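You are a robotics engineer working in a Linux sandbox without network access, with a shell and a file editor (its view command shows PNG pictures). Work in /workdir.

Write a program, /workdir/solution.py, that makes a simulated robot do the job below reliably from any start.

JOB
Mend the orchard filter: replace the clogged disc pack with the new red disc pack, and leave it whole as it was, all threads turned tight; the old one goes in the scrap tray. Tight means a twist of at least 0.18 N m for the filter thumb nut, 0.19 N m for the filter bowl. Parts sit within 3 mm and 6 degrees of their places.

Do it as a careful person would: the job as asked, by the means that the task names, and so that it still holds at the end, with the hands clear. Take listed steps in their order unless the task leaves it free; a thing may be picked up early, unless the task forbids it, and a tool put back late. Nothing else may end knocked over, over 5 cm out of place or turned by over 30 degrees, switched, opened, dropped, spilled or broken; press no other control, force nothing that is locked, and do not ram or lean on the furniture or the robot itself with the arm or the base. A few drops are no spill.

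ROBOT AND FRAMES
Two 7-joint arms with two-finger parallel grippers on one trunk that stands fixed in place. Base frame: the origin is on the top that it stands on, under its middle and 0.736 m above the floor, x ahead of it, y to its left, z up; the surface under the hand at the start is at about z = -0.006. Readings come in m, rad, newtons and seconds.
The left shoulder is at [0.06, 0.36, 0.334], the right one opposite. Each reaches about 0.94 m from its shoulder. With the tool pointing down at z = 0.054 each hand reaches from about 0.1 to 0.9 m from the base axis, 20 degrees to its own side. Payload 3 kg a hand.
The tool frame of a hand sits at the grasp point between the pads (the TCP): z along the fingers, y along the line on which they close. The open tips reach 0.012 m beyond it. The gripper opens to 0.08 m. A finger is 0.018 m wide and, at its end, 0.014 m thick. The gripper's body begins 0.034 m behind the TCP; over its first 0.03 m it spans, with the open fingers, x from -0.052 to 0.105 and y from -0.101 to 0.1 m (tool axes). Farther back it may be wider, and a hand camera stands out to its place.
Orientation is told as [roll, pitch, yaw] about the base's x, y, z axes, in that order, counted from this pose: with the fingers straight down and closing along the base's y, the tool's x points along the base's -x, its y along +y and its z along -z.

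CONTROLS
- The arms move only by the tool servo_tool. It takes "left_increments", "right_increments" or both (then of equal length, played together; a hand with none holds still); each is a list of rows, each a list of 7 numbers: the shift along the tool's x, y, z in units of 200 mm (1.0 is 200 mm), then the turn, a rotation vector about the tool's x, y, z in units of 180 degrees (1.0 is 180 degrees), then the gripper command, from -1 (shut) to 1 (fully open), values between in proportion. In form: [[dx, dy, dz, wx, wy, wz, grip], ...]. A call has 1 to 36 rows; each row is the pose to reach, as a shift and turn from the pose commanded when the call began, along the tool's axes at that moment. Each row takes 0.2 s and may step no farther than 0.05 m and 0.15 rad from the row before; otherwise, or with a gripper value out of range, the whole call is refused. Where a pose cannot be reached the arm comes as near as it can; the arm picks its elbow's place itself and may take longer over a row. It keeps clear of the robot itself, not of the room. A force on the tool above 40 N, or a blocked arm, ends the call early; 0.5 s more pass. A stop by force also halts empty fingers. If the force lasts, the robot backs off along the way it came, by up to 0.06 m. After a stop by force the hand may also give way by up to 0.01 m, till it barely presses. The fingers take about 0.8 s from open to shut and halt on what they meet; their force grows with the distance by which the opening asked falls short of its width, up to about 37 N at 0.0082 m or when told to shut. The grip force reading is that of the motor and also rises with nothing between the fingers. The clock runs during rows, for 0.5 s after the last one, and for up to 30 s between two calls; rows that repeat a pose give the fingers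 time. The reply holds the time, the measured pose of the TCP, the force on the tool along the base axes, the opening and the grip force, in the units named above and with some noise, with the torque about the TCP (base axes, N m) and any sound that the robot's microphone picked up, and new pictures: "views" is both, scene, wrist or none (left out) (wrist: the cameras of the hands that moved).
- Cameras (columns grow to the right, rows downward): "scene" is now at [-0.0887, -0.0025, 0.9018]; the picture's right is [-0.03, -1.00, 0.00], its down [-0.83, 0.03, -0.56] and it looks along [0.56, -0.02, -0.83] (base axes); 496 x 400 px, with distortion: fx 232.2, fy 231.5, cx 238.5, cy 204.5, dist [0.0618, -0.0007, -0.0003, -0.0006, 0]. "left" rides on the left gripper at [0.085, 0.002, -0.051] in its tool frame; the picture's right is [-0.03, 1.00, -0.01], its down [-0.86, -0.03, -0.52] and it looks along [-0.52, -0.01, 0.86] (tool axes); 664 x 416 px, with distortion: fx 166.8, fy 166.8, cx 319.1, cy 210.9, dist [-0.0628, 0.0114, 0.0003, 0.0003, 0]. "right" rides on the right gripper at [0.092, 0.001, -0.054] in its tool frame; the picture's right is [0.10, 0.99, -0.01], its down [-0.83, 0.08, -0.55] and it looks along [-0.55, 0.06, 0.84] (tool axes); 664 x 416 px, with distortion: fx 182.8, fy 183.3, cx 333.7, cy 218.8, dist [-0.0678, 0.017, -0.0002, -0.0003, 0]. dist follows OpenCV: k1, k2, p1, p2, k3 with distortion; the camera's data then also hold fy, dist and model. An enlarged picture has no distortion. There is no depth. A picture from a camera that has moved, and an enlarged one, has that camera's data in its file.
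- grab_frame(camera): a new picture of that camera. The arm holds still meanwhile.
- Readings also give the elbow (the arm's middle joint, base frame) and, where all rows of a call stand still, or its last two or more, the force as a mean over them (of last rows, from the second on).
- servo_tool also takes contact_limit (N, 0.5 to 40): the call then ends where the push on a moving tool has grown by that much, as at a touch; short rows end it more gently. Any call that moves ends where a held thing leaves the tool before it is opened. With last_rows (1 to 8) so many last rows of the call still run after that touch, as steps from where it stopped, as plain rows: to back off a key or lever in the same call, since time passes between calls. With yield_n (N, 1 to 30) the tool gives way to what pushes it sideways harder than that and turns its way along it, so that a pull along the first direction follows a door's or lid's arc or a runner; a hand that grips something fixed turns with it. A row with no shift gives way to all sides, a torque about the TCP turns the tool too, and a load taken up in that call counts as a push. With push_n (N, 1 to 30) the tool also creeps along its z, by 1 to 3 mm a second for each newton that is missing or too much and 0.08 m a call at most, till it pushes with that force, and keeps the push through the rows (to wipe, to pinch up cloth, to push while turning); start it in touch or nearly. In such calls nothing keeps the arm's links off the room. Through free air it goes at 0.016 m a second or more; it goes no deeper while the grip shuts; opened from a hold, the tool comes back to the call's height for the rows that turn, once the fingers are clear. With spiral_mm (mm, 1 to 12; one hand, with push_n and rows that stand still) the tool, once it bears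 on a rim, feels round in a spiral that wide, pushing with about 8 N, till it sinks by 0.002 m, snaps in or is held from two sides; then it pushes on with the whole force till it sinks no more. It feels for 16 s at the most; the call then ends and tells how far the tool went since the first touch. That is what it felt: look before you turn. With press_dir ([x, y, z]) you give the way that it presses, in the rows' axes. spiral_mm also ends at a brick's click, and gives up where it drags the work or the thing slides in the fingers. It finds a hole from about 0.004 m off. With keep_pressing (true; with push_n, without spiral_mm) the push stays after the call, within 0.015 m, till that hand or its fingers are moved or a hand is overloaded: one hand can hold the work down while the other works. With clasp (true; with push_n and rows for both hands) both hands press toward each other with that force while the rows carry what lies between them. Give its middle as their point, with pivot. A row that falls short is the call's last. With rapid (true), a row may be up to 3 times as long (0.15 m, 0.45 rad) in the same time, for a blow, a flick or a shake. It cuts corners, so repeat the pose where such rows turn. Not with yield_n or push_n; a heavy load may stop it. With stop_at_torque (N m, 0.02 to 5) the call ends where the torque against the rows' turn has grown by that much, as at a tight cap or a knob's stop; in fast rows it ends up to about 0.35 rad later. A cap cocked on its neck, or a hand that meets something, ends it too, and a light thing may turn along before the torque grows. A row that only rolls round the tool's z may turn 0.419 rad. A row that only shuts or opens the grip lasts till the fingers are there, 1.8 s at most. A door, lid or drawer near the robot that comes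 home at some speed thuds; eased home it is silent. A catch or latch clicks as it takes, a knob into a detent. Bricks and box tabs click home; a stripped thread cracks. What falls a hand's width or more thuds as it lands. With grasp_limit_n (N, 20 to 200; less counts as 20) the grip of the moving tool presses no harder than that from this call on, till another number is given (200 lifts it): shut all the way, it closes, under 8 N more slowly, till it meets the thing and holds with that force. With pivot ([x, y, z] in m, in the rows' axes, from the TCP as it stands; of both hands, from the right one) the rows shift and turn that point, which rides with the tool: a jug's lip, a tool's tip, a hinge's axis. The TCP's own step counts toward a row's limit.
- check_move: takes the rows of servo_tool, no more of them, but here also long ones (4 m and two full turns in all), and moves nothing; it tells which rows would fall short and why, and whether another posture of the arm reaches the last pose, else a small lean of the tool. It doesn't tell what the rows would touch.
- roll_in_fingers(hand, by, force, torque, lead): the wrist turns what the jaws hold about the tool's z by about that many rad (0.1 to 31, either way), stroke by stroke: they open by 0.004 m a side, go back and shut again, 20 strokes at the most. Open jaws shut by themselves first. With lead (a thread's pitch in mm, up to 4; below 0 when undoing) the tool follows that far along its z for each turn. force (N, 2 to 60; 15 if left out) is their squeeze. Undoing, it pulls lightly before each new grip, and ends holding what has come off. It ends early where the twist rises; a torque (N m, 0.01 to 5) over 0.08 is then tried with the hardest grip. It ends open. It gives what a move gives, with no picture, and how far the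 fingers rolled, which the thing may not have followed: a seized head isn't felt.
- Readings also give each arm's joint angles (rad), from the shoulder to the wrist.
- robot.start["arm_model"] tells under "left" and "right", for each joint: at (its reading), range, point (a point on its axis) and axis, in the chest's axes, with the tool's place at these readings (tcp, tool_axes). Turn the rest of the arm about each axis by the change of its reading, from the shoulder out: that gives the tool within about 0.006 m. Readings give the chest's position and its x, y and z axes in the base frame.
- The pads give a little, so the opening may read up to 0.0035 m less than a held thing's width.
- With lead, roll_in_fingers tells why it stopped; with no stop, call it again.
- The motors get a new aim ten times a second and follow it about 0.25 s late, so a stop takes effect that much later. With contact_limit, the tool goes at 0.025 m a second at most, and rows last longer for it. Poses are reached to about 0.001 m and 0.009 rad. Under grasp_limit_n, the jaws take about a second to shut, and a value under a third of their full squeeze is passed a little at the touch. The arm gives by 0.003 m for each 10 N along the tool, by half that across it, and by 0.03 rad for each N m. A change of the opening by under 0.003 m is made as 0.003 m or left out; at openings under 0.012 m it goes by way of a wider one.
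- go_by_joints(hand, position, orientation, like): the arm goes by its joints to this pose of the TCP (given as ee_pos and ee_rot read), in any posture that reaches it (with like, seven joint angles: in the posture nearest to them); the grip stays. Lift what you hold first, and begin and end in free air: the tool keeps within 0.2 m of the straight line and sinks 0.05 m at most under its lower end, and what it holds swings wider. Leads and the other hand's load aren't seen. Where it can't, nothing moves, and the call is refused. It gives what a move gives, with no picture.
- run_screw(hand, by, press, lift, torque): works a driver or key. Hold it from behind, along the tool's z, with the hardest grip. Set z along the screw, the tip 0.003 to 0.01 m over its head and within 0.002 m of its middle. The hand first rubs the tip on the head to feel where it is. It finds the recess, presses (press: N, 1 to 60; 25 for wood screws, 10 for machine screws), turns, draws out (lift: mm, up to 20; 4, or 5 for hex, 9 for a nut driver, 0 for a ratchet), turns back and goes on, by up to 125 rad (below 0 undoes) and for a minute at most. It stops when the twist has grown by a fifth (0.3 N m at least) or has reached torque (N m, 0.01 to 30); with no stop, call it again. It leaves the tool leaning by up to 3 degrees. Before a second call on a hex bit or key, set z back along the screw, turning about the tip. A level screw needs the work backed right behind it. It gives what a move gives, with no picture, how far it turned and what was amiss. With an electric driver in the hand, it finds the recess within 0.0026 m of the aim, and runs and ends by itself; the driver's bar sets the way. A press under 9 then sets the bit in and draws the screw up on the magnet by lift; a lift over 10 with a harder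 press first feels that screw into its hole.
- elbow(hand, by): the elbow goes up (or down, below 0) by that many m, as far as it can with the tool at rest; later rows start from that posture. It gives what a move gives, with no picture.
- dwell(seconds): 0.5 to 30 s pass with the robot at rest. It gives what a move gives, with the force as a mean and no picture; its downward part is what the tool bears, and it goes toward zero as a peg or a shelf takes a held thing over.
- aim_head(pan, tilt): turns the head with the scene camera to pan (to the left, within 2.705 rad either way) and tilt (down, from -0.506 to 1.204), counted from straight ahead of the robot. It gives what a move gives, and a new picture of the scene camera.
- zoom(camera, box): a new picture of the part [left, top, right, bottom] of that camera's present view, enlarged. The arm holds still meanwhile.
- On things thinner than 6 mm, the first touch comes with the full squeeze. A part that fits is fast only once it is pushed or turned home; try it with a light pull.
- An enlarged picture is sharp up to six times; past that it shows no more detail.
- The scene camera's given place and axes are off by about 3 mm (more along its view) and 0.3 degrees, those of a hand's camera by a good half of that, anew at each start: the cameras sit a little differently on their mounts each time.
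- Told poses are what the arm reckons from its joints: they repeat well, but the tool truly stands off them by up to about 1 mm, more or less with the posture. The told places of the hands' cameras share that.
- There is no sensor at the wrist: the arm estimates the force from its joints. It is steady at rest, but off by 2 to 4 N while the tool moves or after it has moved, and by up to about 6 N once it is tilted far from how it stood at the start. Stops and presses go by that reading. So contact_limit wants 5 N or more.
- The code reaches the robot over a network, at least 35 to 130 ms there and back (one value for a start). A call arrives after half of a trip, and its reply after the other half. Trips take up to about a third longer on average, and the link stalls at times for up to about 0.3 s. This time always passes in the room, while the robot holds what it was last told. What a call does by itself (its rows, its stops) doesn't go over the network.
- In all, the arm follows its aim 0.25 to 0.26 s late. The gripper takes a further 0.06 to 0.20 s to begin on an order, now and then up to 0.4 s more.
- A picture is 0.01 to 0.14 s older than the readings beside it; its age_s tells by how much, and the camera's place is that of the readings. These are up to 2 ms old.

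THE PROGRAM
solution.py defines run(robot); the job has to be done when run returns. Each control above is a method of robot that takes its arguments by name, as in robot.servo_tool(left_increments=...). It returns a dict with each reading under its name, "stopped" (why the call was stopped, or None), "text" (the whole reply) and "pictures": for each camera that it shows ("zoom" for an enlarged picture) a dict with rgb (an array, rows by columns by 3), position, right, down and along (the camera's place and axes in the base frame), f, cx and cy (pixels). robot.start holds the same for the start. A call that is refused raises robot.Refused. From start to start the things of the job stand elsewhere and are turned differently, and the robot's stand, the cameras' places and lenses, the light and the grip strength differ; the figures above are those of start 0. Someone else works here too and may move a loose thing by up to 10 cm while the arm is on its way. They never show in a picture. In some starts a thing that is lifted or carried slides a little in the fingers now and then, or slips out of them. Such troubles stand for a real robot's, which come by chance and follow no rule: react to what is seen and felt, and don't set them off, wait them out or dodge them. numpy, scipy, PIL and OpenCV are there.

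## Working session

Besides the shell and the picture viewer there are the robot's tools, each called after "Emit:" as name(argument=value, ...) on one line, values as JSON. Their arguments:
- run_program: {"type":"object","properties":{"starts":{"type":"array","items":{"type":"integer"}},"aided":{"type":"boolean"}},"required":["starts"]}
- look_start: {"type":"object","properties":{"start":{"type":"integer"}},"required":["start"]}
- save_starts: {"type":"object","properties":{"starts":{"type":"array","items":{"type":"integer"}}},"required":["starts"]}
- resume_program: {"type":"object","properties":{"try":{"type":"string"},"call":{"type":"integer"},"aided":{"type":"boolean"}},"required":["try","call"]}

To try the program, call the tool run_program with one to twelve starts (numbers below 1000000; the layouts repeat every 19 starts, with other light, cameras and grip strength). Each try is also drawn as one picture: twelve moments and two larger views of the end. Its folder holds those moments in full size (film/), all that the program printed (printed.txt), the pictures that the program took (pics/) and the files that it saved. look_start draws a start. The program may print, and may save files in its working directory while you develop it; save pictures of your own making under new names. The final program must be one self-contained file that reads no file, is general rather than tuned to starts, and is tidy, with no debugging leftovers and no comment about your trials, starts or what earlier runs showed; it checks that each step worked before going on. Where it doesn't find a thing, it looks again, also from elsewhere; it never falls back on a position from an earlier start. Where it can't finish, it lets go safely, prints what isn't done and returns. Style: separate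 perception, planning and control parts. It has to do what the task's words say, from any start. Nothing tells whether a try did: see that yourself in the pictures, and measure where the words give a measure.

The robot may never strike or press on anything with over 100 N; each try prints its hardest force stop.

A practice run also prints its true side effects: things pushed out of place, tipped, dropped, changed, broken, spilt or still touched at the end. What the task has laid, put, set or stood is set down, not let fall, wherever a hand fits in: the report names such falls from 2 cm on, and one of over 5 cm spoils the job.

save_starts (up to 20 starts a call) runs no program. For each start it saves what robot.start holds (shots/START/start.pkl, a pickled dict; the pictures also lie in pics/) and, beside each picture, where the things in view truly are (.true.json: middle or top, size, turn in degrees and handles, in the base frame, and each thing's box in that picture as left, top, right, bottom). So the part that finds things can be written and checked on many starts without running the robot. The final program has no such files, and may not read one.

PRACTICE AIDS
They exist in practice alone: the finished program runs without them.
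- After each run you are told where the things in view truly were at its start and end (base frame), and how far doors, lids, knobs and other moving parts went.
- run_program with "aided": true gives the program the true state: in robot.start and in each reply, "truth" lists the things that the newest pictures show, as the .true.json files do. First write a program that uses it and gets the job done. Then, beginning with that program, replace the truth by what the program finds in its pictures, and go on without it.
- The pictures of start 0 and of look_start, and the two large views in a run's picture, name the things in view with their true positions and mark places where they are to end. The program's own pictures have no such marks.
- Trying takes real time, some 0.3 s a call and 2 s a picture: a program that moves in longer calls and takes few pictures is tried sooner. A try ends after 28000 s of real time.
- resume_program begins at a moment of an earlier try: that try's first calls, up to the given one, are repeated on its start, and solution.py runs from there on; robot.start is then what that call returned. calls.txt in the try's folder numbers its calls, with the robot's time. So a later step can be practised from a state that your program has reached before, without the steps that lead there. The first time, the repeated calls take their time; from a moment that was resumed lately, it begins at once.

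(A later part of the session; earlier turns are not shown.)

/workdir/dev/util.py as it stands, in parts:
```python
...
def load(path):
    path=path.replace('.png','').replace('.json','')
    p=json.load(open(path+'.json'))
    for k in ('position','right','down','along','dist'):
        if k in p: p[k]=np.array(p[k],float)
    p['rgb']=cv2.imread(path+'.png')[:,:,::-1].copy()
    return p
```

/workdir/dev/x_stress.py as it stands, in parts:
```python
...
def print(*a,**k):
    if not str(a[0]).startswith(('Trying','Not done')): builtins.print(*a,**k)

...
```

Emit:
run_program(starts=[2024,2025,2026,2027,2028,2029,2030,2031,2032,2033,2034,2035])

```text
start 2024: the program ran to its end; ended at 861 s after 556 calls; force stops 0; side effects: none; picture: runs/083_start2024/film.png
truly, at the start (base frame, m): filter head middle [0.455, -0.114, 0.074], turned 75.0 degrees; red disc pack middle [0.505, -0.363, 0.015], turned 86.0 degrees; yellow disc pack middle [0.455, -0.114, 0.097], turned 75.0 degrees; blue disc pack middle [0.455, -0.114, 0.119], turned 75.0 degrees; filter collar middle [0.455, -0.114, 0.135], turned 75.0 degrees; filter thumb nut middle [0.455, -0.114, 0.148], turned 75.0 degrees; filter bowl middle [0.455, -0.114, 0.123], turned -119.0 degrees; clogged disc pack middle [0.455, -0.114, 0.075], turned 75.0 degrees; filter scrap top [0.492, 0.155, 0.0], turned 91.0 degrees; scrap tray middle [0.492, 0.155, 0.011], turned 91.0 degrees; filter spares board middle [0.486, -0.302, 0.005], turned 88.0 degrees
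truly, at the end (base frame, m): filter head middle [0.455, -0.114, 0.074], turned 75.0 degrees; red disc pack middle [0.456, -0.114, 0.075], turned 86.0 degrees; yellow disc pack middle [0.456, -0.113, 0.097], turned -15.0 degrees; blue disc pack middle [0.456, -0.114, 0.119], turned 139.0 degrees; filter collar middle [0.455, -0.113, 0.135], turned 85.0 degrees; filter thumb nut middle [0.455, -0.114, 0.148], turned 117.0 degrees; filter bowl middle [0.455, -0.114, 0.122], turned -160.0 degrees; clogged disc pack middle [0.48, 0.157, 0.011], turned 161.0 degrees; filter scrap top [0.492, 0.155, 0.0], turned 91.0 degrees; orange t-shirt middle [0.176, -0.629, 0.032], its own corners (two of the hem, then the upper outer ends) [[0.245, -0.635, 0.004], [0.188, -0.631, 0.004], [0.155, -0.531, 0.003], [0.223, -0.723, 0.003]], the middle of its top edge [0.073, -0.606, 0.004], 22% lying open
The filter is mended, and the clogged pack is in the tray.

start 2025: the program ran to its end; ended at 924 s after 608 calls; force stops 0; side effects: none; picture: runs/083_start2025/film.png
truly, at the start (base frame, m): filter head middle [0.556, 0.053, 0.069], turned 126.0 degrees; red disc pack middle [0.601, -0.172, 0.007], turned 118.0 degrees; yellow disc pack middle [0.556, 0.053, 0.092], turned 126.0 degrees; blue disc pack middle [0.556, 0.053, 0.114], turned 126.0 degrees; filter collar middle [0.556, 0.053, 0.13], turned 126.0 degrees; filter thumb nut middle [0.556, 0.053, 0.143], turned 126.0 degrees; filter bowl middle [0.556, 0.053, 0.117], turned -115.0 degrees; clogged disc pack middle [0.556, 0.053, 0.07], turned 126.0 degrees; filter scrap top [0.423, 0.282, -0.005], turned 106.0 degrees; scrap tray middle [0.423, 0.282, 0.006], turned 106.0 degrees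; filter spares board middle [0.531, -0.224, 0.0], turned 89.0 degrees
truly, at the end (base frame, m): filter head middle [0.556, 0.053, 0.069], turned 126.0 degrees; red disc pack middle [0.556, 0.053, 0.07], turned -77.0 degrees; yellow disc pack middle [0.556, 0.054, 0.092], turned -172.0 degrees; blue disc pack middle [0.557, 0.053, 0.114], turned 152.0 degrees; filter collar middle [0.557, 0.054, 0.13], turned -104.0 degrees; filter thumb nut middle [0.556, 0.053, 0.143], turned -21.0 degrees; filter bowl middle [0.556, 0.053, 0.116], turned 51.0 degrees; clogged disc pack middle [0.415, 0.281, 0.006], turned 162.0 degrees; filter scrap top [0.423, 0.282, -0.005], turned 106.0 degrees; orange t-shirt middle [0.307, -0.521, 0.028], its own corners (two of the hem, then the upper outer ends) [[0.372, -0.503, -0.002], [0.319, -0.52, -0.002], [0.252, -0.437, -0.002], [0.38, -0.582, -0.002]], the middle of its top edge [0.205, -0.536, -0.001], 21% lying open; small wash basket middle [0.302, -0.512, 0.024], turned 105.0 degrees
The filter is mended, and the clogged pack is in the tray.

start 2026: the program ran to its end; ended at 924 s after 620 calls; force stops 0; side effects: none; picture: runs/083_start2026/film.png
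truly, at the start (base frame, m): filter head middle [0.328, -0.057, 0.076], turned 131.0 degrees; red disc pack middle [0.542, -0.136, 0.017], turned 141.0 degrees; yellow disc pack middle [0.328, -0.057, 0.099], turned 131.0 degrees; blue disc pack middle [0.328, -0.057, 0.121], turned 131.0 degrees; filter collar middle [0.328, -0.057, 0.137], turned 131.0 degrees; filter thumb nut middle [0.328, -0.057, 0.151], turned -79.0 degrees; filter bowl middle [0.328, -0.057, 0.126], turned 57.0 degrees; clogged disc pack middle [0.328, -0.057, 0.077], turned 131.0 degrees; filter scrap top [0.194, 0.13, 0.002], turned 152.0 degrees; orange t-shirt middle [0.558, -0.506, 0.036], its own corners (two of the hem, then the upper outer ends) [[0.598, -0.452, 0.006], [0.567, -0.499, 0.006], [0.462, -0.473, 0.005], [0.652, -0.51, 0.005]], the middle of its top edge [0.485, -0.58, 0.006], 21% lying open; small wash basket middle [0.548, -0.503, 0.031], turned 142.0 degrees; filter spares board middle [0.56, -0.077, 0.007], turned 180.0 degrees; scrap tray middle [0.194, 0.13, 0.013], turned 152.0 degrees
truly, at the end (base frame, m): filter head middle [0.328, -0.057, 0.076], turned 131.0 degrees; red disc pack middle [0.328, -0.057, 0.077], turned 157.0 degrees; yellow disc pack middle [0.328, -0.057, 0.099], turned 132.0 degrees; blue disc pack middle [0.327, -0.057, 0.121], turned 131.0 degrees; filter collar middle [0.327, -0.057, 0.137], turned 136.0 degrees; filter thumb nut middle [0.328, -0.057, 0.15], turned -129.0 degrees; filter bowl middle [0.328, -0.057, 0.124], turned -139.0 degrees; clogged disc pack middle [0.192, 0.128, 0.013], turned 102.0 degrees; filter scrap top [0.194, 0.13, 0.002], turned 152.0 degrees; orange t-shirt middle [0.558, -0.506, 0.036], its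 own corners (two of the hem, then the upper outer ends) [[0.598, -0.452, 0.006], [0.567, -0.499, 0.006], [0.462, -0.473, 0.005], [0.652, -0.51, 0.005]], the middle of its top edge [0.485, -0.58, 0.006], 21% lying open; small wash basket middle [0.548, -0.503, 0.031], turned 142.0 degrees
The filter is mended, and the clogged pack is in the tray.

start 2027: the program ran to its end; ended at 794 s after 537 calls; force stops 0; side effects: none; picture: runs/083_start2027/film.png
truly, at the start (base frame, m): filter head middle [0.411, -0.013, 0.076], turned 150.0 degrees; red disc pack middle [0.517, -0.211, 0.017], turned 134.0 degrees; yellow disc pack middle [0.411, -0.013, 0.099], turned 150.0 degrees; blue disc pack middle [0.411, -0.013, 0.121], turned 150.0 degrees; filter collar middle [0.411, -0.013, 0.137], turned 150.0 degrees; filter thumb nut middle [0.411, -0.013, 0.151], turned -159.0 degrees; filter bowl middle [0.411, -0.013, 0.125], turned 38.0 degrees; clogged disc pack middle [0.411, -0.013, 0.077], turned 150.0 degrees; filter scrap top [0.292, 0.162, 0.002], turned 125.0 degrees; filter spares board middle [0.567, -0.225, 0.007], turned 171.0 degrees; orchard filter leaflet middle [0.205, -0.202, 0.13], turned 130.0 degrees
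truly, at the end (base frame, m): filter head middle [0.411, -0.013, 0.076], turned 150.0 degrees; red disc pack middle [0.411, -0.013, 0.077], turned 146.0 degrees; yellow disc pack middle [0.41, -0.014, 0.099], turned 157.0 degrees; blue disc pack middle [0.411, -0.013, 0.121], turned 69.0 degrees; filter collar middle [0.411, -0.013, 0.136], turned 70.0 degrees; filter thumb nut middle [0.411, -0.013, 0.149], turned -115.0 degrees; filter bowl middle [0.411, -0.013, 0.123], turned -84.0 degrees; clogged disc pack middle [0.302, 0.169, 0.013], turned 65.0 degrees; filter scrap top [0.292, 0.162, 0.002], turned 125.0 degrees; orange t-shirt middle [0.528, -0.577, 0.035], its own corners (two of the hem, then the upper outer ends) [[0.576, -0.53, 0.005], [0.538, -0.571, 0.005], [0.439, -0.53, 0.005], [0.621, -0.596, 0.005]], the middle of its top edge [0.446, -0.64, 0.005], 21% lying open; small wash basket middle [0.519, -0.572, 0.031], turned 133.0 degrees
The filter is mended, and the clogged pack is in the tray.

start 2028: the program ran to its end; ended at 865 s after 542 calls; force stops 0; side effects: none; picture: runs/083_start2028/film.png
truly, at the start (base frame, m): filter head middle [0.476, -0.082, 0.074], turned 119.0 degrees; red disc pack middle [0.581, -0.275, 0.015], turned 119.0 degrees; yellow disc pack middle [0.476, -0.082, 0.097], turned 119.0 degrees; blue disc pack middle [0.476, -0.082, 0.119], turned 119.0 degrees; filter collar middle [0.476, -0.082, 0.135], turned 119.0 degrees; filter thumb nut middle [0.476, -0.082, 0.148], turned 119.0 degrees; filter bowl middle [0.476, -0.082, 0.124], turned 105.0 degrees; clogged disc pack middle [0.476, -0.082, 0.075], turned 119.0 degrees; filter scrap top [0.421, 0.192, 0.0], turned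 113.0 degrees; filter spares board middle [0.54, -0.29, 0.005], turned 138.0 degrees; scrap tray middle [0.421, 0.192, 0.011], turned 113.0 degrees
truly, at the end (base frame, m): filter head middle [0.476, -0.082, 0.074], turned 119.0 degrees; red disc pack middle [0.476, -0.082, 0.075], turned -131.0 degrees; yellow disc pack middle [0.476, -0.082, 0.097], turned 128.0 degrees; blue disc pack middle [0.476, -0.082, 0.119], turned 34.0 degrees; filter collar middle [0.476, -0.083, 0.135], turned 18.0 degrees; filter thumb nut middle [0.476, -0.082, 0.148], turned -16.0 degrees; filter bowl middle [0.476, -0.082, 0.122], turned -130.0 degrees; clogged disc pack middle [0.431, 0.194, 0.011], turned 44.0 degrees; filter scrap top [0.421, 0.192, 0.0], turned 113.0 degrees; orange t-shirt middle [0.335, -0.586, 0.033], its own corners (two of the hem, then the upper outer ends) [[0.4, -0.568, 0.004], [0.347, -0.585, 0.003], [0.28, -0.502, 0.003], [0.407, -0.647, 0.003]], the middle of its top edge [0.233, -0.6, 0.004], 21% lying open; small wash basket middle [0.329, -0.577, 0.029], turned 104.0 degrees
The filter is mended, and the clogged pack is in the tray.

start 2029: the program ran to its end; ended at 938 s after 622 calls; force stops 0; side effects: none; picture: runs/083_start2029/film.png
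truly, at the start (base frame, m): filter head middle [0.406, 0.083, 0.075], turned 162.0 degrees; red disc pack middle [0.534, -0.085, 0.015], turned 133.0 degrees; yellow disc pack middle [0.406, 0.083, 0.097], turned 162.0 degrees; blue disc pack middle [0.406, 0.083, 0.119], turned 162.0 degrees; filter collar middle [0.406, 0.083, 0.135], turned 162.0 degrees; filter thumb nut middle [0.406, 0.083, 0.15], turned 82.0 degrees; filter bowl middle [0.406, 0.083, 0.122], turned 162.0 degrees; clogged disc pack middle [0.406, 0.083, 0.075], turned 162.0 degrees; filter scrap top [0.149, 0.143, 0.0], turned 128.0 degrees; filter spares board middle [0.569, -0.087, 0.005], turned -162.0 degrees
truly, at the end (base frame, m): filter head middle [0.406, 0.083, 0.075], turned 162.0 degrees; red disc pack middle [0.407, 0.084, 0.075], turned -107.0 degrees; yellow disc pack middle [0.407, 0.084, 0.097], turned -171.0 degrees; blue disc pack middle [0.406, 0.084, 0.119], turned 151.0 degrees; filter collar middle [0.406, 0.084, 0.135], turned 22.0 degrees; filter thumb nut middle [0.406, 0.083, 0.148], turned 100.0 degrees; filter bowl middle [0.406, 0.083, 0.122], turned -10.0 degrees; clogged disc pack middle [0.156, 0.133, 0.011], turned 51.0 degrees; filter scrap top [0.149, 0.143, 0.0], turned 128.0 degrees
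Trying again, since the arm has no room to get there.
The filter is mended, and the clogged pack is in the tray.

start 2030: the program ran to its end; ended at 1174 s after 940 calls; force stops 0; side effects: filter yellow on the floor; picture: runs/083_start2030/film.png
truly, at the start (base frame, m): filter head middle [0.415, -0.022, 0.077], turned 124.0 degrees; red disc pack middle [0.614, -0.109, 0.016], turned 155.0 degrees; yellow disc pack middle [0.415, -0.022, 0.099], turned 124.0 degrees; blue disc pack middle [0.415, -0.022, 0.121], turned 124.0 degrees; filter collar middle [0.415, -0.022, 0.137], turned 124.0 degrees; filter thumb nut middle [0.415, -0.022, 0.151], turned -138.0 degrees; filter bowl middle [0.415, -0.022, 0.124], turned 124.0 degrees; clogged disc pack middle [0.415, -0.022, 0.077], turned 124.0 degrees; filter scrap top [0.195, 0.214, 0.002], turned 160.0 degrees; filter spares board middle [0.603, -0.187, 0.007], turned 92.0 degrees
truly, at the end (base frame, m): filter head middle [0.415, -0.022, 0.077], turned 124.0 degrees; red disc pack middle [0.415, -0.022, 0.077], turned -21.0 degrees; yellow disc pack middle [1.978, 0.427, -0.711], turned -159.0 degrees; blue disc pack middle [0.46, 0.12, 0.009], turned 29.0 degrees; filter collar middle [0.58, -0.019, 0.003], turned 162.0 degrees; filter thumb nut middle [0.36, 0.161, 0.006], turned 126.0 degrees; filter bowl middle [0.72, -0.199, 0.068], turned -95.0 degrees; clogged disc pack middle [0.198, 0.216, 0.013], turned -47.0 degrees; filter scrap top [0.195, 0.214, 0.002], turned 160.0 degrees; orange t-shirt middle [0.555, -0.533, 0.036], its own corners (two of the hem, then the upper outer ends) [[0.599, -0.482, 0.006], [0.564, -0.526, 0.006], [0.462, -0.493, 0.005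], [0.649, -0.543, 0.005]], the middle of its top edge [0.478, -0.602, 0.006], 21% lying open; small wash basket middle [0.545, -0.529, 0.031], turned 138.0 degrees
Trying again, since a part slipped out of the fingers.
Trying again, since a part slipped out of the fingers.
Trying again, since the yellow disc pack is not to be found within reach.
Trying again, since the yellow disc pack is not to be found within reach.
Trying again, since the yellow disc pack is not to be found within reach.
Trying again, since the yellow disc pack is not to be found within reach.
Trying again, since the yellow disc pack is not to be found within reach.
Trying again, since the yellow disc pack is not to be found within reach.
Trying again, since the yellow disc pack is not to be found within reach.
Trying again, since the yellow disc pack is not to be found within reach.
Trying again, since the yellow disc pack is not to be found within reach.
Trying again, since the yellow disc pack is not to be found within reach.
Could not fit the yellow disc pack, since the yellow disc pack is not to be found within reach.
Not done: the yellow disc pack is not on the filter.
Not done: the blue disc pack is not on the filter.
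Not done: the collar is not on the filter.
Not done: the thumb nut is not on the filter.
Not done: the bowl is not on the filter.

start 2031: the program ran to its end; ended at 876 s after 559 calls; force stops 0; side effects: none; picture: runs/083_start2031/film.png
truly, at the start (base frame, m): filter head middle [0.437, -0.033, 0.068], turned 99.0 degrees; red disc pack middle [0.582, -0.209, 0.006], turned 114.0 degrees; yellow disc pack middle [0.437, -0.033, 0.091], turned 99.0 degrees; blue disc pack middle [0.437, -0.033, 0.113], turned 99.0 degrees; filter collar middle [0.437, -0.033, 0.129], turned 99.0 degrees; filter thumb nut middle [0.437, -0.033, 0.142], turned 99.0 degrees; filter bowl middle [0.437, -0.033, 0.116], turned 99.0 degrees; clogged disc pack middle [0.437, -0.033, 0.069], turned 99.0 degrees; filter scrap top [0.427, 0.191, -0.006], turned 117.0 degrees; scrap tray middle [0.427, 0.191, 0.005], turned 117.0 degrees; filter spares board middle [0.507, -0.268, -0.001], turned 92.0 degrees
truly, at the end (base frame, m): filter head middle [0.437, -0.033, 0.068], turned 99.0 degrees; red disc pack middle [0.437, -0.033, 0.069], turned -147.0 degrees; yellow disc pack middle [0.438, -0.033, 0.091], turned 73.0 degrees; blue disc pack middle [0.437, -0.034, 0.113], turned 18.0 degrees; filter collar middle [0.437, -0.033, 0.129], turned -100.0 degrees; filter thumb nut middle [0.437, -0.033, 0.142], turned -111.0 degrees; filter bowl middle [0.437, -0.033, 0.116], turned -21.0 degrees; clogged disc pack middle [0.438, 0.178, 0.005], turned 114.0 degrees; filter scrap top [0.427, 0.191, -0.006], turned 117.0 degrees; orange t-shirt middle [0.308, -0.6, 0.028], its own corners (two of the hem, then the upper outer ends) [[0.374, -0.583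, -0.002], [0.32, -0.599, -0.002], [0.254, -0.515, -0.003], [0.38, -0.662, -0.003]], the middle of its top edge [0.206, -0.613, -0.002], 21% lying open; small wash basket middle [0.303, -0.591, 0.023], turned 103.0 degrees
The filter is mended, and the clogged pack is in the tray.

start 2032: the program ran to its end; ended at 871 s after 558 calls; force stops 0; side effects: none; picture: runs/083_start2032/film.png
truly, at the start (base frame, m): filter head middle [0.521, -0.073, 0.075], turned 100.0 degrees; red disc pack middle [0.561, -0.289, 0.015], turned 100.0 degrees; yellow disc pack middle [0.521, -0.073, 0.097], turned 100.0 degrees; blue disc pack middle [0.521, -0.073, 0.119], turned 100.0 degrees; filter collar middle [0.521, -0.073, 0.135], turned 100.0 degrees; filter thumb nut middle [0.521, -0.073, 0.149], turned -132.0 degrees; filter bowl middle [0.521, -0.073, 0.123], turned 170.0 degrees; clogged disc pack middle [0.521, -0.073, 0.075], turned 100.0 degrees; filter scrap top [0.394, 0.211, 0.0], turned 115.0 degrees; filter spares board middle [0.511, -0.312, 0.005], turned 46.0 degrees
truly, at the end (base frame, m): filter head middle [0.521, -0.073, 0.075], turned 100.0 degrees; red disc pack middle [0.522, -0.073, 0.075], turned -133.0 degrees; yellow disc pack middle [0.521, -0.073, 0.097], turned 114.0 degrees; blue disc pack middle [0.522, -0.073, 0.119], turned 91.0 degrees; filter collar middle [0.522, -0.073, 0.135], turned -30.0 degrees; filter thumb nut middle [0.521, -0.073, 0.148], turned -161.0 degrees; filter bowl middle [0.521, -0.073, 0.122], turned 78.0 degrees; clogged disc pack middle [0.383, 0.207, 0.011], turned -165.0 degrees; filter scrap top [0.394, 0.211, 0.0], turned 115.0 degrees; orange t-shirt middle [0.295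, -0.566, 0.034], its own corners (two of the hem, then the upper outer ends) [[0.36, -0.548, 0.004], [0.307, -0.565, 0.004], [0.24, -0.482, 0.003], [0.368, -0.627, 0.003]], the middle of its top edge [0.193, -0.58, 0.004], 21% lying open; small wash basket middle [0.289, -0.557, 0.029], turned 104.0 degrees
The filter is mended, and the clogged pack is in the tray.

start 2033: the program ran to its end; ended at 851 s after 568 calls; force stops 0; side effects: none; picture: runs/083_start2033/film.png
truly, at the start (base frame, m): filter head middle [0.483, -0.098, 0.073], turned 63.0 degrees; red disc pack middle [0.483, -0.333, 0.013], turned 76.0 degrees; yellow disc pack middle [0.483, -0.098, 0.095], turned 63.0 degrees; blue disc pack middle [0.483, -0.098, 0.117], turned 63.0 degrees; filter collar middle [0.483, -0.098, 0.133], turned 63.0 degrees; filter thumb nut middle [0.483, -0.098, 0.149], turned 52.0 degrees; filter bowl middle [0.483, -0.098, 0.12], turned 63.0 degrees; clogged disc pack middle [0.483, -0.098, 0.073], turned 63.0 degrees; filter scrap top [0.532, 0.11, -0.002], turned 92.0 degrees; scrap tray middle [0.532, 0.11, 0.009], turned 92.0 degrees; filter spares board middle [0.538, -0.293, 0.003], turned 39.0 degrees
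truly, at the end (base frame, m): filter head middle [0.483, -0.098, 0.073], turned 63.0 degrees; red disc pack middle [0.482, -0.097, 0.073], turned 121.0 degrees; yellow disc pack middle [0.482, -0.097, 0.095], turned 62.0 degrees; blue disc pack middle [0.483, -0.098, 0.117], turned 103.0 degrees; filter collar middle [0.483, -0.098, 0.133], turned 77.0 degrees; filter thumb nut middle [0.483, -0.098, 0.146], turned 144.0 degrees; filter bowl middle [0.483, -0.098, 0.12], turned -70.0 degrees; clogged disc pack middle [0.521, 0.11, 0.009], turned 137.0 degrees; filter scrap top [0.532, 0.11, -0.002], turned 92.0 degrees; orange t-shirt middle [0.201, -0.621, 0.03], its own corners (two of the hem, then the upper outer ends) [[0.271, -0.623, 0.002], [0.213, -0.623, 0.002], [0.174, -0.524, 0.001], [0.254, -0.712, 0.001]], the middle of its top edge [0.097, -0.603, 0.002], 22% lying open
The filter is mended, and the clogged pack is in the tray.

start 2034: the program ran to its end; ended at 911 s after 622 calls; force stops 0; side effects: none; picture: runs/083_start2034/film.png
truly, at the start (base frame, m): filter head middle [0.49, -0.037, 0.078], turned 129.0 degrees; red disc pack middle [0.526, -0.291, 0.018], turned 100.0 degrees; yellow disc pack middle [0.49, -0.037, 0.1], turned 129.0 degrees; blue disc pack middle [0.49, -0.037, 0.122], turned 129.0 degrees; filter collar middle [0.49, -0.037, 0.138], turned 129.0 degrees; filter thumb nut middle [0.49, -0.037, 0.153], turned -101.0 degrees; filter bowl middle [0.49, -0.037, 0.127], turned -21.0 degrees; clogged disc pack middle [0.49, -0.037, 0.078], turned 129.0 degrees; filter scrap top [0.405, 0.178, 0.003], turned 92.0 degrees; scrap tray middle [0.405, 0.178, 0.014], turned 92.0 degrees;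 filter spares board middle [0.536, -0.326, 0.008], turned 107.0 degrees; orchard filter leaflet middle [0.205, -0.05, 0.132], turned 94.0 degrees
truly, at the end (base frame, m): filter head middle [0.49, -0.037, 0.078], turned 129.0 degrees; red disc pack middle [0.49, -0.037, 0.078], turned -115.0 degrees; yellow disc pack middle [0.491, -0.037, 0.1], turned 129.0 degrees; blue disc pack middle [0.49, -0.037, 0.122], turned 92.0 degrees; filter collar middle [0.491, -0.037, 0.138], turned 54.0 degrees; filter thumb nut middle [0.49, -0.037, 0.151], turned -125.0 degrees; filter bowl middle [0.49, -0.037, 0.125], turned -143.0 degrees; clogged disc pack middle [0.416, 0.177, 0.014], turned 10.0 degrees; filter scrap top [0.405, 0.178, 0.003], turned 92.0 degrees; orange t-shirt middle [0.308, -0.594, 0.037], its own corners (two of the hem, then the upper outer ends) [[0.373, -0.578, 0.007], [0.32, -0.594, 0.007], [0.255, -0.509, 0.006], [0.378, -0.657, 0.006]], the middle of its top edge [0.205, -0.606, 0.007], 21% lying open; small wash basket middle [0.302, -0.585, 0.032], turned 103.0 degrees
Trying again, since a part slipped out of the fingers.
The filter is mended, and the clogged pack is in the tray.

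start 2035: the program ran to its end; ended at 1164 s after 834 calls; force stops 0; side effects: filter red on the floor; picture: runs/083_start2035/film.png
truly, at the start (base frame, m): filter head middle [0.519, -0.046, 0.077], turned 117.0 degrees; red disc pack middle [0.526, -0.272, 0.016], turned 106.0 degrees; yellow disc pack middle [0.519, -0.046, 0.1], turned 117.0 degrees; blue disc pack middle [0.519, -0.046, 0.122], turned 117.0 degrees; filter collar middle [0.519, -0.046, 0.138], turned 117.0 degrees; filter thumb nut middle [0.519, -0.046, 0.15], turned 117.0 degrees; filter bowl middle [0.519, -0.046, 0.125], turned -150.0 degrees; clogged disc pack middle [0.519, -0.046, 0.078], turned 117.0 degrees; filter scrap top [0.485, 0.227, 0.003], turned 108.0 degrees
truly, at the end (base frame, m): filter head middle [0.519, -0.046, 0.077], turned 117.0 degrees; red disc pack middle [1.775, -0.286, -0.71], turned 159.0 degrees; yellow disc pack middle [0.34, 0.1, 0.01], turned -3.0 degrees; blue disc pack middle [0.379, 0.2, 0.01], turned 117.0 degrees; filter collar middle [0.621, -0.279, 0.004], turned -38.0 degrees; filter thumb nut middle [0.601, -0.199, 0.007], turned 20.0 degrees; filter bowl middle [0.639, -0.498, 0.068], turned -30.0 degrees; clogged disc pack middle [0.471, 0.225, 0.014], turned -152.0 degrees; filter scrap top [0.485, 0.227, 0.003], turned 108.0 degrees; orange t-shirt middle [0.275, -0.551, 0.035], its own corners (two of the hem, then the upper outer ends) [[0.344, -0.541, 0.006], [0.287, -0.551, 0.006], [0.231, -0.46, 0.006], [0.342, -0.626, 0.006]], the middle of its top edge [0.17, -0.551, 0.006], 22% lying open; small wash basket middle [0.277, -0.546, 0.032], turned 97.0 degrees
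Trying again, since a part slipped out of the fingers.
Trying again, since the red disc pack is not to be found within reach.
Trying again, since the red disc pack is not to be found within reach.
Trying again, since the red disc pack is not to be found within reach.
Trying again, since the red disc pack is not to be found within reach.
Trying again, since the red disc pack is not to be found within reach.
Trying again, since the red disc pack is not to be found within reach.
Trying again, since the red disc pack is not to be found within reach.
Trying again, since the red disc pack is not to be found within reach.
Trying again, since the red disc pack is not to be found within reach.
Trying again, since the red disc pack is not to be found within reach.
Could not fit the red disc pack, since the red disc pack is not to be found within reach.
Not done: the red disc pack is not on the filter.
Not done: the yellow disc pack is not on the filter.
Not done: the blue disc pack is not on the filter.
Not done: the collar is not on the filter.
Not done: the thumb nut is not on the filter.
Not done: the bowl is not on the filter.
```

```bash
cd /workdir && ls runs/083_start2035 runs/083_start2035/film | head -40; grep -n "left the tool" runs/083_start20*/calls.txt | cut -c1-400
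```

```text
runs/083_start2035:
calls.txt
film
film.png
pics
printed.txt
solution.py

runs/083_start2035/film:
00_0s.png
01_41s.png
02_92s.png
03_133s.png
04_190s.png
05_266s.png
06_414s.png
07_575s.png
08_709s.png
09_832s.png
10_1025s.png
11_1164s.png
```

View /workdir/runs/083_start2035/film.png

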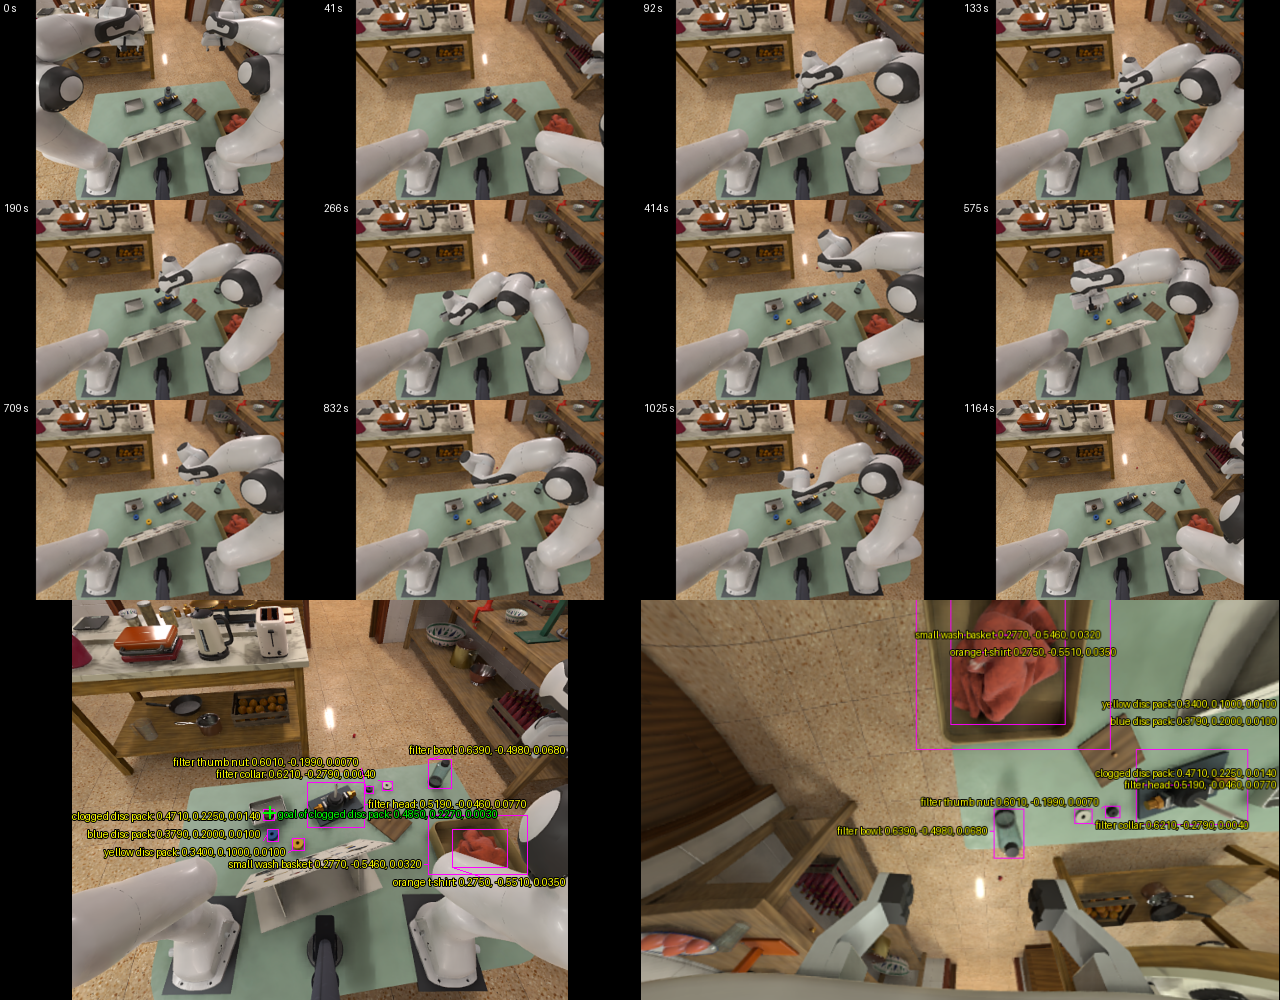

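View /workdir/runs/083_start2030/film.png

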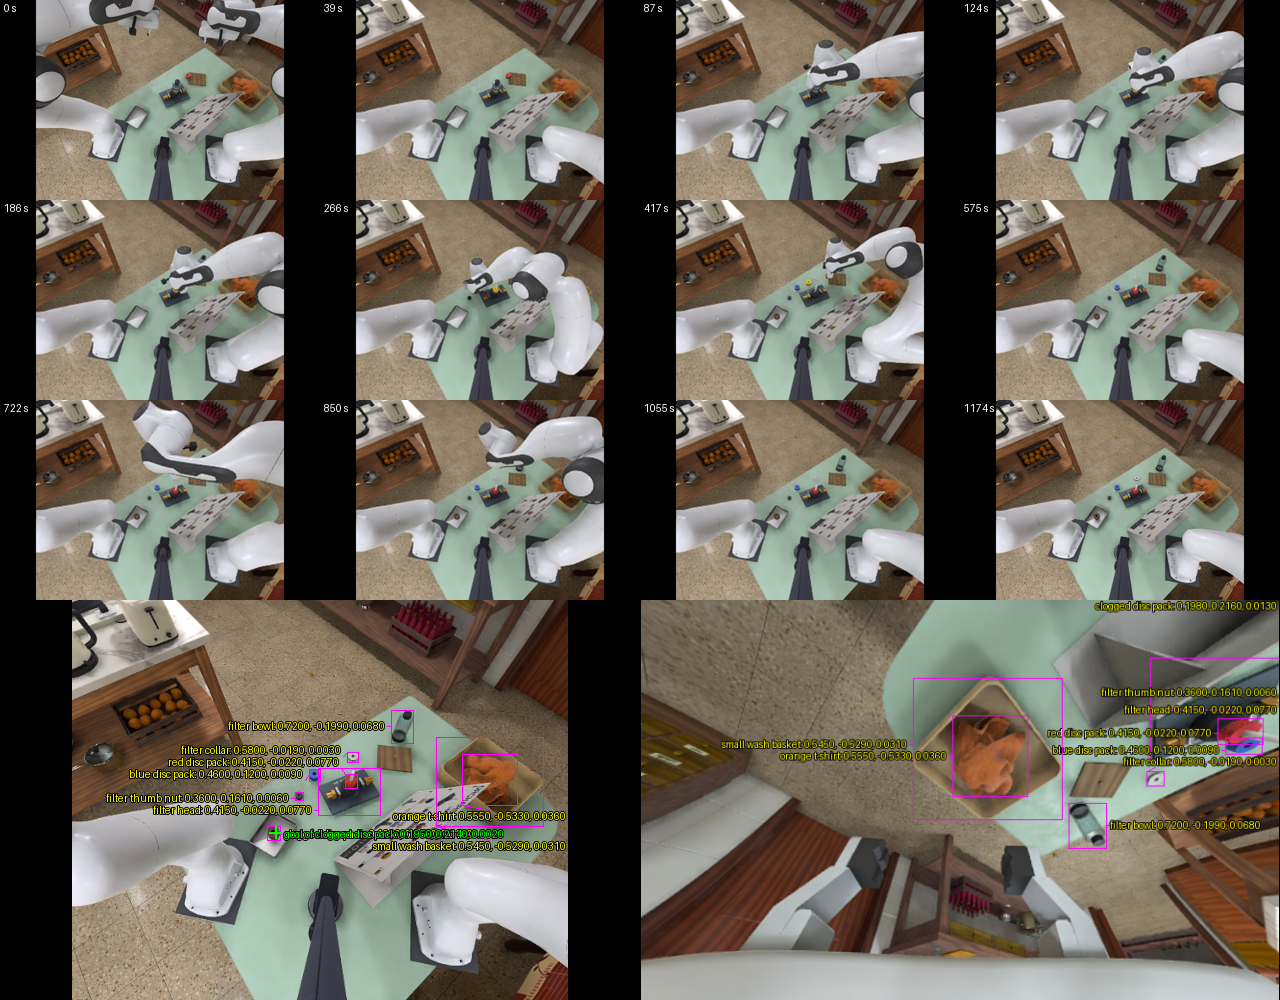

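```bash
cd /workdir && sed -n 1,3p runs/083_start2035/calls.txt | cut -c1-300; awk '$0 ~ /stop|left/ ' runs/083_start2035/calls.txt | head -5 | cut -c1-300; sed -n 255,300p runs/083_start2035/calls.txt | cut -c1-220; ls runs/083_start2035/pics | head -80
```

```text
1 0.8 s servo_tool
2 5.7 s servo_tool
3 9.9 s servo_tool
255 419.4 s servo_tool
256 419.5 s zoom
257 419.8 s check_move
258 424.1 s servo_tool
259 424.9 s servo_tool
260 424.9 s zoom
261 425.3 s check_move
262 428.5 s servo_tool
263 429.2 s servo_tool
264 429.3 s zoom
265 429.6 s check_move
266 432.8 s servo_tool
267 433.5 s servo_tool
268 433.6 s zoom
269 433.9 s check_move
270 439.1 s servo_tool
271 439.9 s servo_tool
272 440.6 s servo_tool
273 440.7 s zoom
274 441.6 s servo_tool
275 442.7 s servo_tool
276 444.4 s servo_tool
277 448.1 s go_by_joints
278 448.1 s check_move
279 449.3 s servo_tool
280 449.3 s zoom
281 453.3 s servo_tool
282 453.4 s check_move
283 458.4 s servo_tool
284 460.5 s servo_tool
285 461.2 s servo_tool
286 461.3 s zoom
287 462.1 s servo_tool
288 463.2 s elbow
289 463.3 s check_move
290 464.8 s servo_tool
291 465.6 s servo_tool
292 465.6 s zoom
293 465.9 s check_move
294 470.9 s servo_tool
295 472.4 s servo_tool
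296 472.5 s zoom
297 473.1 s check_move
298 476.0 s servo_tool
299 476.8 s servo_tool
300 476.9 s zoom
000_left.json
000_left.png
000_right.json
000_right.png
000_scene.json
000_scene.png
009_zoom.json
009_zoom.png
014_zoom.json
014_zoom.png
020_zoom.json
020_zoom.png
025_zoom.json
025_zoom.png
033_zoom.json
033_zoom.png
070_zoom.json
070_zoom.png
085_zoom.json
085_zoom.png
137_zoom.json
137_zoom.png
151_zoom.json
151_zoom.png
153_zoom.json
153_zoom.png
163_zoom.json
163_zoom.png
175_zoom.json
175_zoom.png
185_zoom.json
185_zoom.png
196_zoom.json
196_zoom.png
205_zoom.json
205_zoom.png
216_zoom.json
216_zoom.png
224_zoom.json
224_zoom.png
232_zoom.json
232_zoom.png
238_zoom.json
238_zoom.png
245_zoom.json
245_zoom.png
249_zoom.json
249_zoom.png
259_zoom.json
259_zoom.png
270_zoom.json
270_zoom.png
275_zoom.json
275_zoom.png
278_zoom.json
278_zoom.png
282_zoom.json
282_zoom.png
286_zoom.json
286_zoom.png
292_zoom.json
292_zoom.png
296_zoom.json
296_zoom.png
300_zoom.json
300_zoom.png
304_zoom.json
304_zoom.png
308_zoom.json
308_zoom.png
314_zoom.json
314_zoom.png
321_zoom.json
321_zoom.png
327_zoom.json
327_zoom.png
334_zoom.json
334_zoom.png
338_zoom.json
338_zoom.png
```

```bash
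cd /workdir && cat dev/hooks.py; cat dev/resume.txt; ls dev my | head -150
```

```text
# ---------------- dev hooks ----------------
import pickle, time, traceback, os
np.set_printoptions(precision=1,suppress=True,linewidth=220)
_LOG=open('dev.log','w'); _N=[0]; _TR={}; _CL=[0.0]; _SUP=[]
def log(*a): print(f'[{_N[0]} {_CL[0]:.0f}]',*a,file=_LOG,flush=True)
class _Proxy:
    def __init__(s,r): s.r=r; s.start=r.start; s.Refused=r.Refused
    def __getattr__(s,n):
        f=getattr(s.r,n)
        def g(**k):
            r=f(**k); _N[0]+=1; _CL[0]=r.get('clock',_CL[0])
            if r.get('pictures'):
                _TR.clear(); t=r.get('truth') or []
                for o in (t['things'] if isinstance(t,dict) else t): _TR[o['name']]=o
            ex=[l for l in r['text'].split('\n') if not l.startswith(('left_','right_','chest','head pan','clock','left joints','right joints','stops so far','truth')) and 'times; it has' not in l]
            if n=='check_move':
                if 'fall short' in r['text']: log('   check:',r['text'][28:150])
            elif n in('elbow','go_by_joints'): log(n,'    elbow',np.array(r['right_joint angles']),r['stopped'])
            elif n not in('zoom','grab_frame') and (ex or r['stopped']):
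                log('   ',n,'|'.join(ex)[:200].replace('the force on the tool changed by as much as was asked; the commanded pose now lies on the row\'s line, as far along as the tool got','TOUCH'),'z %.1f'%(1000*r['right_ee_pos'][2]),'F',np.array(r['right_wrist_force']),'Tz',r['right_torque'][2],'w',r['right_grip_width'])
            return r
        return g
_NAME={'collar':'filter collar','thumb nut':'filter thumb nut','bowl':'filter bowl'}
def _true(part):
    o=_TR.get(_NAME.get(part.name,part.name))
    if o is None: return None,None
    return np.array(o['centre']),o['tilt']
def _err(part,pose):
    c,t=_true(part)
    if c is None or pose is None: return ''
    return f'ERR {1000*(pose@((part.top-part.foot)/2*UP)-c)} lean {pose.lean/DEGREE:.1f}/{t}'
_search=search
def search(*a,**k):
    f=_search(*a,**k); _SUP.append(round(f.support,2)); return f
def _enc(x):
    if isinstance(x,Picture): return ('pic',dict(rgb=x.rgb.astype(np.uint8),position=x.pose.p,right=x.pose.R[:,0],down=x.pose.R[:,1],along=x.pose.R[:,2],f=x.focal[0],cx=x.centre[0],cy=x.centre[1]))
    if isinstance(x,Thing): return ('thing',x.name)
    if isinstance(x,Pose): return ('pose',(x.p,x.R))
    if isinstance(x,(tuple,list)): return ('list',[_enc(y) for y in x])
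    return ('raw',x)
def _wrap_find(name):
    f=globals()[name]
    def g(*a):
        _SUP.clear(); t=time.process_time(); r=f(*a); t=time.process_time()-t
        pickle.dump((name,[_enc(x) for x in a],_enc(r),dict(_TR)),open(f'f{_N[0]:03d}_{name}.pkl','wb'))
        part=next((x for x in a if isinstance(x,Thing)),None); info=''
        if r is None: info='NONE'
        elif name=='find_held': info=f'hold {1000*r.p} tilt {tilt_in(r)/DEGREE:.1f} (was {1000*a[3].p} {tilt_in(a[3])/DEGREE:.1f}) '+_err(part,a[2]@r)
        elif name=='find_pads': info=1000*r.p
        elif name=='read_packs': info=[p.name for p in r]
        elif name=='find_spindle': info=f'off {1000*(r.p-a[1].p)}'+(f" ERR {1000*(r.p-_TR['filter head']['centre'])[:2]}" if 'filter head' in _TR else '')
        elif isinstance(part,Part): info=f'off {1000*(r.p-getattr(a[2],"p",a[2]))} lean {r.lean/DEGREE:.1f} '+_err(part,r)
        else: info=1000*r.p
        log('  ',name,part.name if part else '',_SUP,info,f'{t:.1f}s'); return r
    globals()[name]=g
for _n in [n for n in list(globals()) if n.startswith('find_') or n=='read_packs']: _wrap_find(_n)
def _dump(j):
    b=j.bench
    pickle.dump(dict(places={t.name:(p.p,p.R) for t,p in b.places.items()},stack=[t.name for t in b.stack],clutter=b.clutter.astype(np.float16),on_table=b.on_table,load=j.load and j.load.name,hold=j.hold and (j.hold.p,j.hold.R),aim=(j.arm.aim.p,j.arm.aim.R),opening=j.arm.opening,mount=(j.eyes.mount.p,j.eyes.mount.R),scene_error=j.eyes.scene_error,scene=j.overview and _enc(j.overview.picture),explained=j.overview and j.overview.explained),open(f'b{_N[0]:03d}.pkl','wb'))
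_cl=Bench.clears
def _cl2(s,L,q,path):
    r=_cl(s,L,q,path)
    Q=np.array([q,*L.follow(q,path)]); P=L.skins(Q); g=np.min(P[...,2]-s.relief((),MARGINS[0],0.015)[cells_of(P)],axis=1)
    if r and g.min()<0.015: log('   NEAR gap %.3f'%g.min())
    if not r:
        log('   UNCLEAR yaw %.0f tilt %.0f gap %.3f at %d/%d bend %.2f'%(yaw_of(path[-1])/DEGREE,tilt_of(path[-1])/DEGREE,g.min(),g.argmin(),len(g),Q[:,5].min()))
    return r
Bench.clears=_cl2
_fo=Arm.follow
def _fo2(s,path,**o):
    q=s.angles; r=_fo(s,path,**o)
    if r and len(path)>6 and not o and s.side=='right':
        p=list(s.linkage.follow(q,path))[-1]; A,B=s.linkage.skins([p,s.angles]); e=np.linalg.norm(A-B,axis=1).reshape(len(FOREARM),-1).max(axis=1)
        log('   PRED wrist %.0f mid %.0f elbow %.0f q6 %.2f'%(1000*e[:2].max(),1000*e[4],1000*e[6],p[5]-s.angles[5]))
    return r
Arm.follow=_fo2
_oa=Arm.on_aim.fget
def _oa2(s):
    r=_oa(s)
    if not r:
        d,a=s.aim.step_to(s.pose); log('   OFFAIM mm',1000*(s.pose.p-s.aim.p),'mrad',1000*a,'F',np.array(s.reading('wrist_force')),'q',s.angles)
    return r
Arm.on_aim=property(_oa2)
_mt=Arm.mean_twist
def _mt2(s,a):
    r=_mt(s,a); log('    mean twist %.3f gf %.0f'%(r,s.reading('gripper_force'))); return r
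Arm.mean_twist=_mt2
_ov=Overview.__init__
def _ov2(s,p,t):
    pickle.dump(('overview',[_enc(p),_enc(t)],_enc(None),dict(_TR)),open(f'f{_N[0]:03d}_overview.pkl','wb')); _ov(s,p,t)
Overview.__init__=_ov2
def _wrap(cls,name):
    f=getattr(cls,name)
    def g(s,*a,**k):
        if name in ('park','put_on','pick_up','discard'): _dump(s)
        if name!='approach': log(name,*[x.name for x in a if isinstance(x,Thing)])
        try: r=f(s,*a,**k)
        except Trouble as e:
            if not hasattr(e,'seen'): e.seen=1; log('TROUBLE',e); _dump(s)
            raise
        if name=='approach': log('   at',np.round(1000*r.p),'yaw %.0f tilt %.0f'%(yaw_of(r)/DEGREE,tilt_of(r)/DEGREE),'gaps',np.round(1000*s.bench.gaps([r],np.zeros((0,3)),[SPINDLE,*s.bench.stack],MARGINS)[:,0]) if HEAD in s.bench.places else '','q',np.array(s.arm.reading('joint angles')))
        return r
    setattr(cls,name,g)
for _n in ('get_ready','survey','approach','remove','install','take_off','pick_up','park','discard','put_on','screw_on','unscrew','finish'): _wrap(Job,_n)
_run=run
def run(robot):
    try: _run(_Proxy(robot))
    except Exception: log(traceback.format_exc()); print('CRASH',traceback.format_exc()[-300:])
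def _restore(robot,f):
    d=pickle.load(open(f,'rb')); T={t.name:t for t in list(globals().values()) if isinstance(t,Thing)}
    r=_Proxy(robot); st=dict(r.dwell(seconds=0.5)); st['pictures']={c:r.grab_frame(camera=c)['pictures'][c] for c in ('scene','right')}; st['arm_model']=pickle.load(open('/workdir/shots/0/start.pkl','rb'))['arm_model']; r.start=st
    j=Job(r); b=j.bench; b.places={T[k]:Pose(*v) for k,v in d['places'].items()}; b.stack=[T[k] for k in d['stack']]
    b.clutter=d['clutter'].astype(float); b.on_table=d['on_table']; j.load=T.get(d['load']); j.hold=d['hold'] and Pose(*d['hold'])
    j.arm.aim=Pose(*d['aim']); j.arm.opening=d['opening']; j.eyes.mount=Pose(*d['mount']); j.eyes.scene_error=d['scene_error']
    j.overview=Overview(Picture(d['scene'][1]),b.table)
    if 'explained' in d: j.overview.explained=d['explained']
    return j
/workdir/runs/074_start2020/b054.pkl held
dev:
base.py
build.sh
ed.py
hooks.py
lib.py
mkset.py
mont.py
resume.txt
seg.sh
short.sh
show.py
src_v1
summ.sh
t1.py
t10.py
t11.py
t12.py
t13.py
t14.py
t15.py
t16.py
t17.py
t18.py
t19.py
t2.py
t20.py
t21.py
t22.py
t23.py
t24.py
t25.py
t3.py
t30.py
t31.py
t32.py
t33.py
t34.py
t35.py
t36.py
t4.py
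t40.py
t41.py
t42.py
t43.py
t44.py
t45.py
t46.py
t47.py
t48.py
t5.py
t50.py
t51.py
t52.py
t53.py
t54.py
t55.py
t56.py
t57.py
t58.py
t59.py
t6.py
t60.py
t61.py
t62.py
t63.py
t64.py
t65.py
t7.py
t8.py
t9.py
util.py
x_107.py
x_2005.py
x_42.py
x_adopt.py
x_blind.py
x_both.py
x_bowl.py
x_disc.py
x_drop.py
x_idle.py
x_lie.py
x_quick.py
x_rem.py
x_slide.py
x_spiral.py
x_stress.py
x_tip.py
x_torque.py

my:
a.png
a_0_0.png
a_0_2.png
a_0_3.png
a_2_2.png
a_3_3.png
a_4_4.png
b.png
behind.png
final_038.py
final_045.py
final_073.py
final_083.py
heads.pkl
m.png
o1.txt
o2.txt
rows0.pkl
rows1.pkl
scenes0.png
scenes1.png
show.png
src_038
src_045b
src_053
src_064
src_070
src_072
src_081
t30.png
t32.png
t34.png
t42.pkl
t57.png
t59.png
t62.png
```

```bash
cd /workdir && cat > dev/cams.py <<'E'
import sys,json,glob,numpy as np
np.set_printoptions(precision=3,suppress=True)
d=sys.argv[1]; a,b=int(sys.argv[2]),int(sys.argv[3])
for f in sorted(glob.glob(d+'/pics/*_zoom.json')):
    n=int(f.split('/')[-1][:3])
    if a<=n<=b:
        j=json.load(open(f)); j=j.get('camera',j) if isinstance(j.get('camera',None),dict) else j
        print(n,np.array(j['position']),np.array(j['along']))
E
cat runs/083_start2035/pics/245_zoom.json; python3 dev/cams.py runs/083_start2035 220 310; sed -n 300,345p runs/083_start2035/calls.txt | tr '\n' ';'
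```

```text
{"position": [0.5518, -0.2307, 0.1961], "right": [-0.9757, 0.2185, -0.0195], "down": [0.2176, 0.9752, 0.0403], "along": [0.0277, 0.0351, -0.999], "f": 651.2, "cx": 291.8, "cy": 401.1, "age_s": 0.091}224 [ 0.537 -0.068  0.284] [ 0.1   -0.137 -0.985]
232 [0.503 0.247 0.165] [ 0.032  0.047 -0.998]
238 [-0.086 -0.     0.905] [ 0.595 -0.003 -0.804]
245 [ 0.552 -0.231  0.196] [ 0.028  0.035 -0.999]
249 [ 0.573 -0.307  0.154] [-0.082  0.104 -0.991]
259 [ 0.571 -0.308  0.155] [-0.082  0.104 -0.991]
270 [ 0.563 -0.206  0.197] [ 0.044 -0.021 -0.999]
275 [ 0.52  -0.198  0.346] [ 0.008  0.039 -0.999]
278 [-0.086 -0.     0.905] [ 0.595 -0.003 -0.804]
282 [ 0.406 -0.534  0.416] [ 0.044  0.019 -0.999]
286 [ 0.299 -0.512  0.416] [ 0.004 -0.044 -0.999]
292 [ 0.553 -0.297  0.348] [ 0.019  0.038 -0.999]
296 [ 0.6   -0.045  0.348] [-0.012  0.038 -0.999]
300 [ 0.333 -0.303  0.347] [ 0.041 -0.009 -0.999]
304 [ 0.354 -0.047  0.348] [ 0.017  0.038 -0.999]
308 [0.449 0.154 0.347] [-0.032  0.032 -0.999]
300 476.9 s zoom;301 479.0 s check_move;302 483.5 s servo_tool;303 484.3 s servo_tool;304 484.3 s zoom;305 484.6 s check_move;306 487.1 s servo_tool;307 487.9 s servo_tool;308 487.9 s zoom;309 488.3 s check_move;310 491.4 s servo_tool;311 492.2 s servo_tool;312 492.2 s zoom;313 493.7 s elbow;314 493.8 s check_move;315 497.7 s servo_tool;316 498.4 s servo_tool;317 498.5 s zoom;318 498.7 s check_move;319 501.9 s servo_tool;320 502.6 s servo_tool;321 502.7 s zoom;322 503.1 s check_move;323 507.2 s servo_tool;324 508.0 s servo_tool;325 508.0 s zoom;326 508.9 s servo_tool;327 510.0 s servo_tool;328 511.8 s servo_tool;329 515.4 s go_by_joints;330 515.4 s check_move;331 517.3 s servo_tool;332 517.4 s zoom;333 521.5 s servo_tool;334 521.6 s check_move;335 526.5 s servo_tool;336 527.9 s servo_tool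;337 528.6 s servo_tool;338 528.7 s zoom;339 529.6 s servo_tool;340 530.6 s elbow;341 530.7 s check_move;342 532.3 s servo_tool;343 533.0 s servo_tool;344 533.1 s zoom;345 533.3 s check_move;
```

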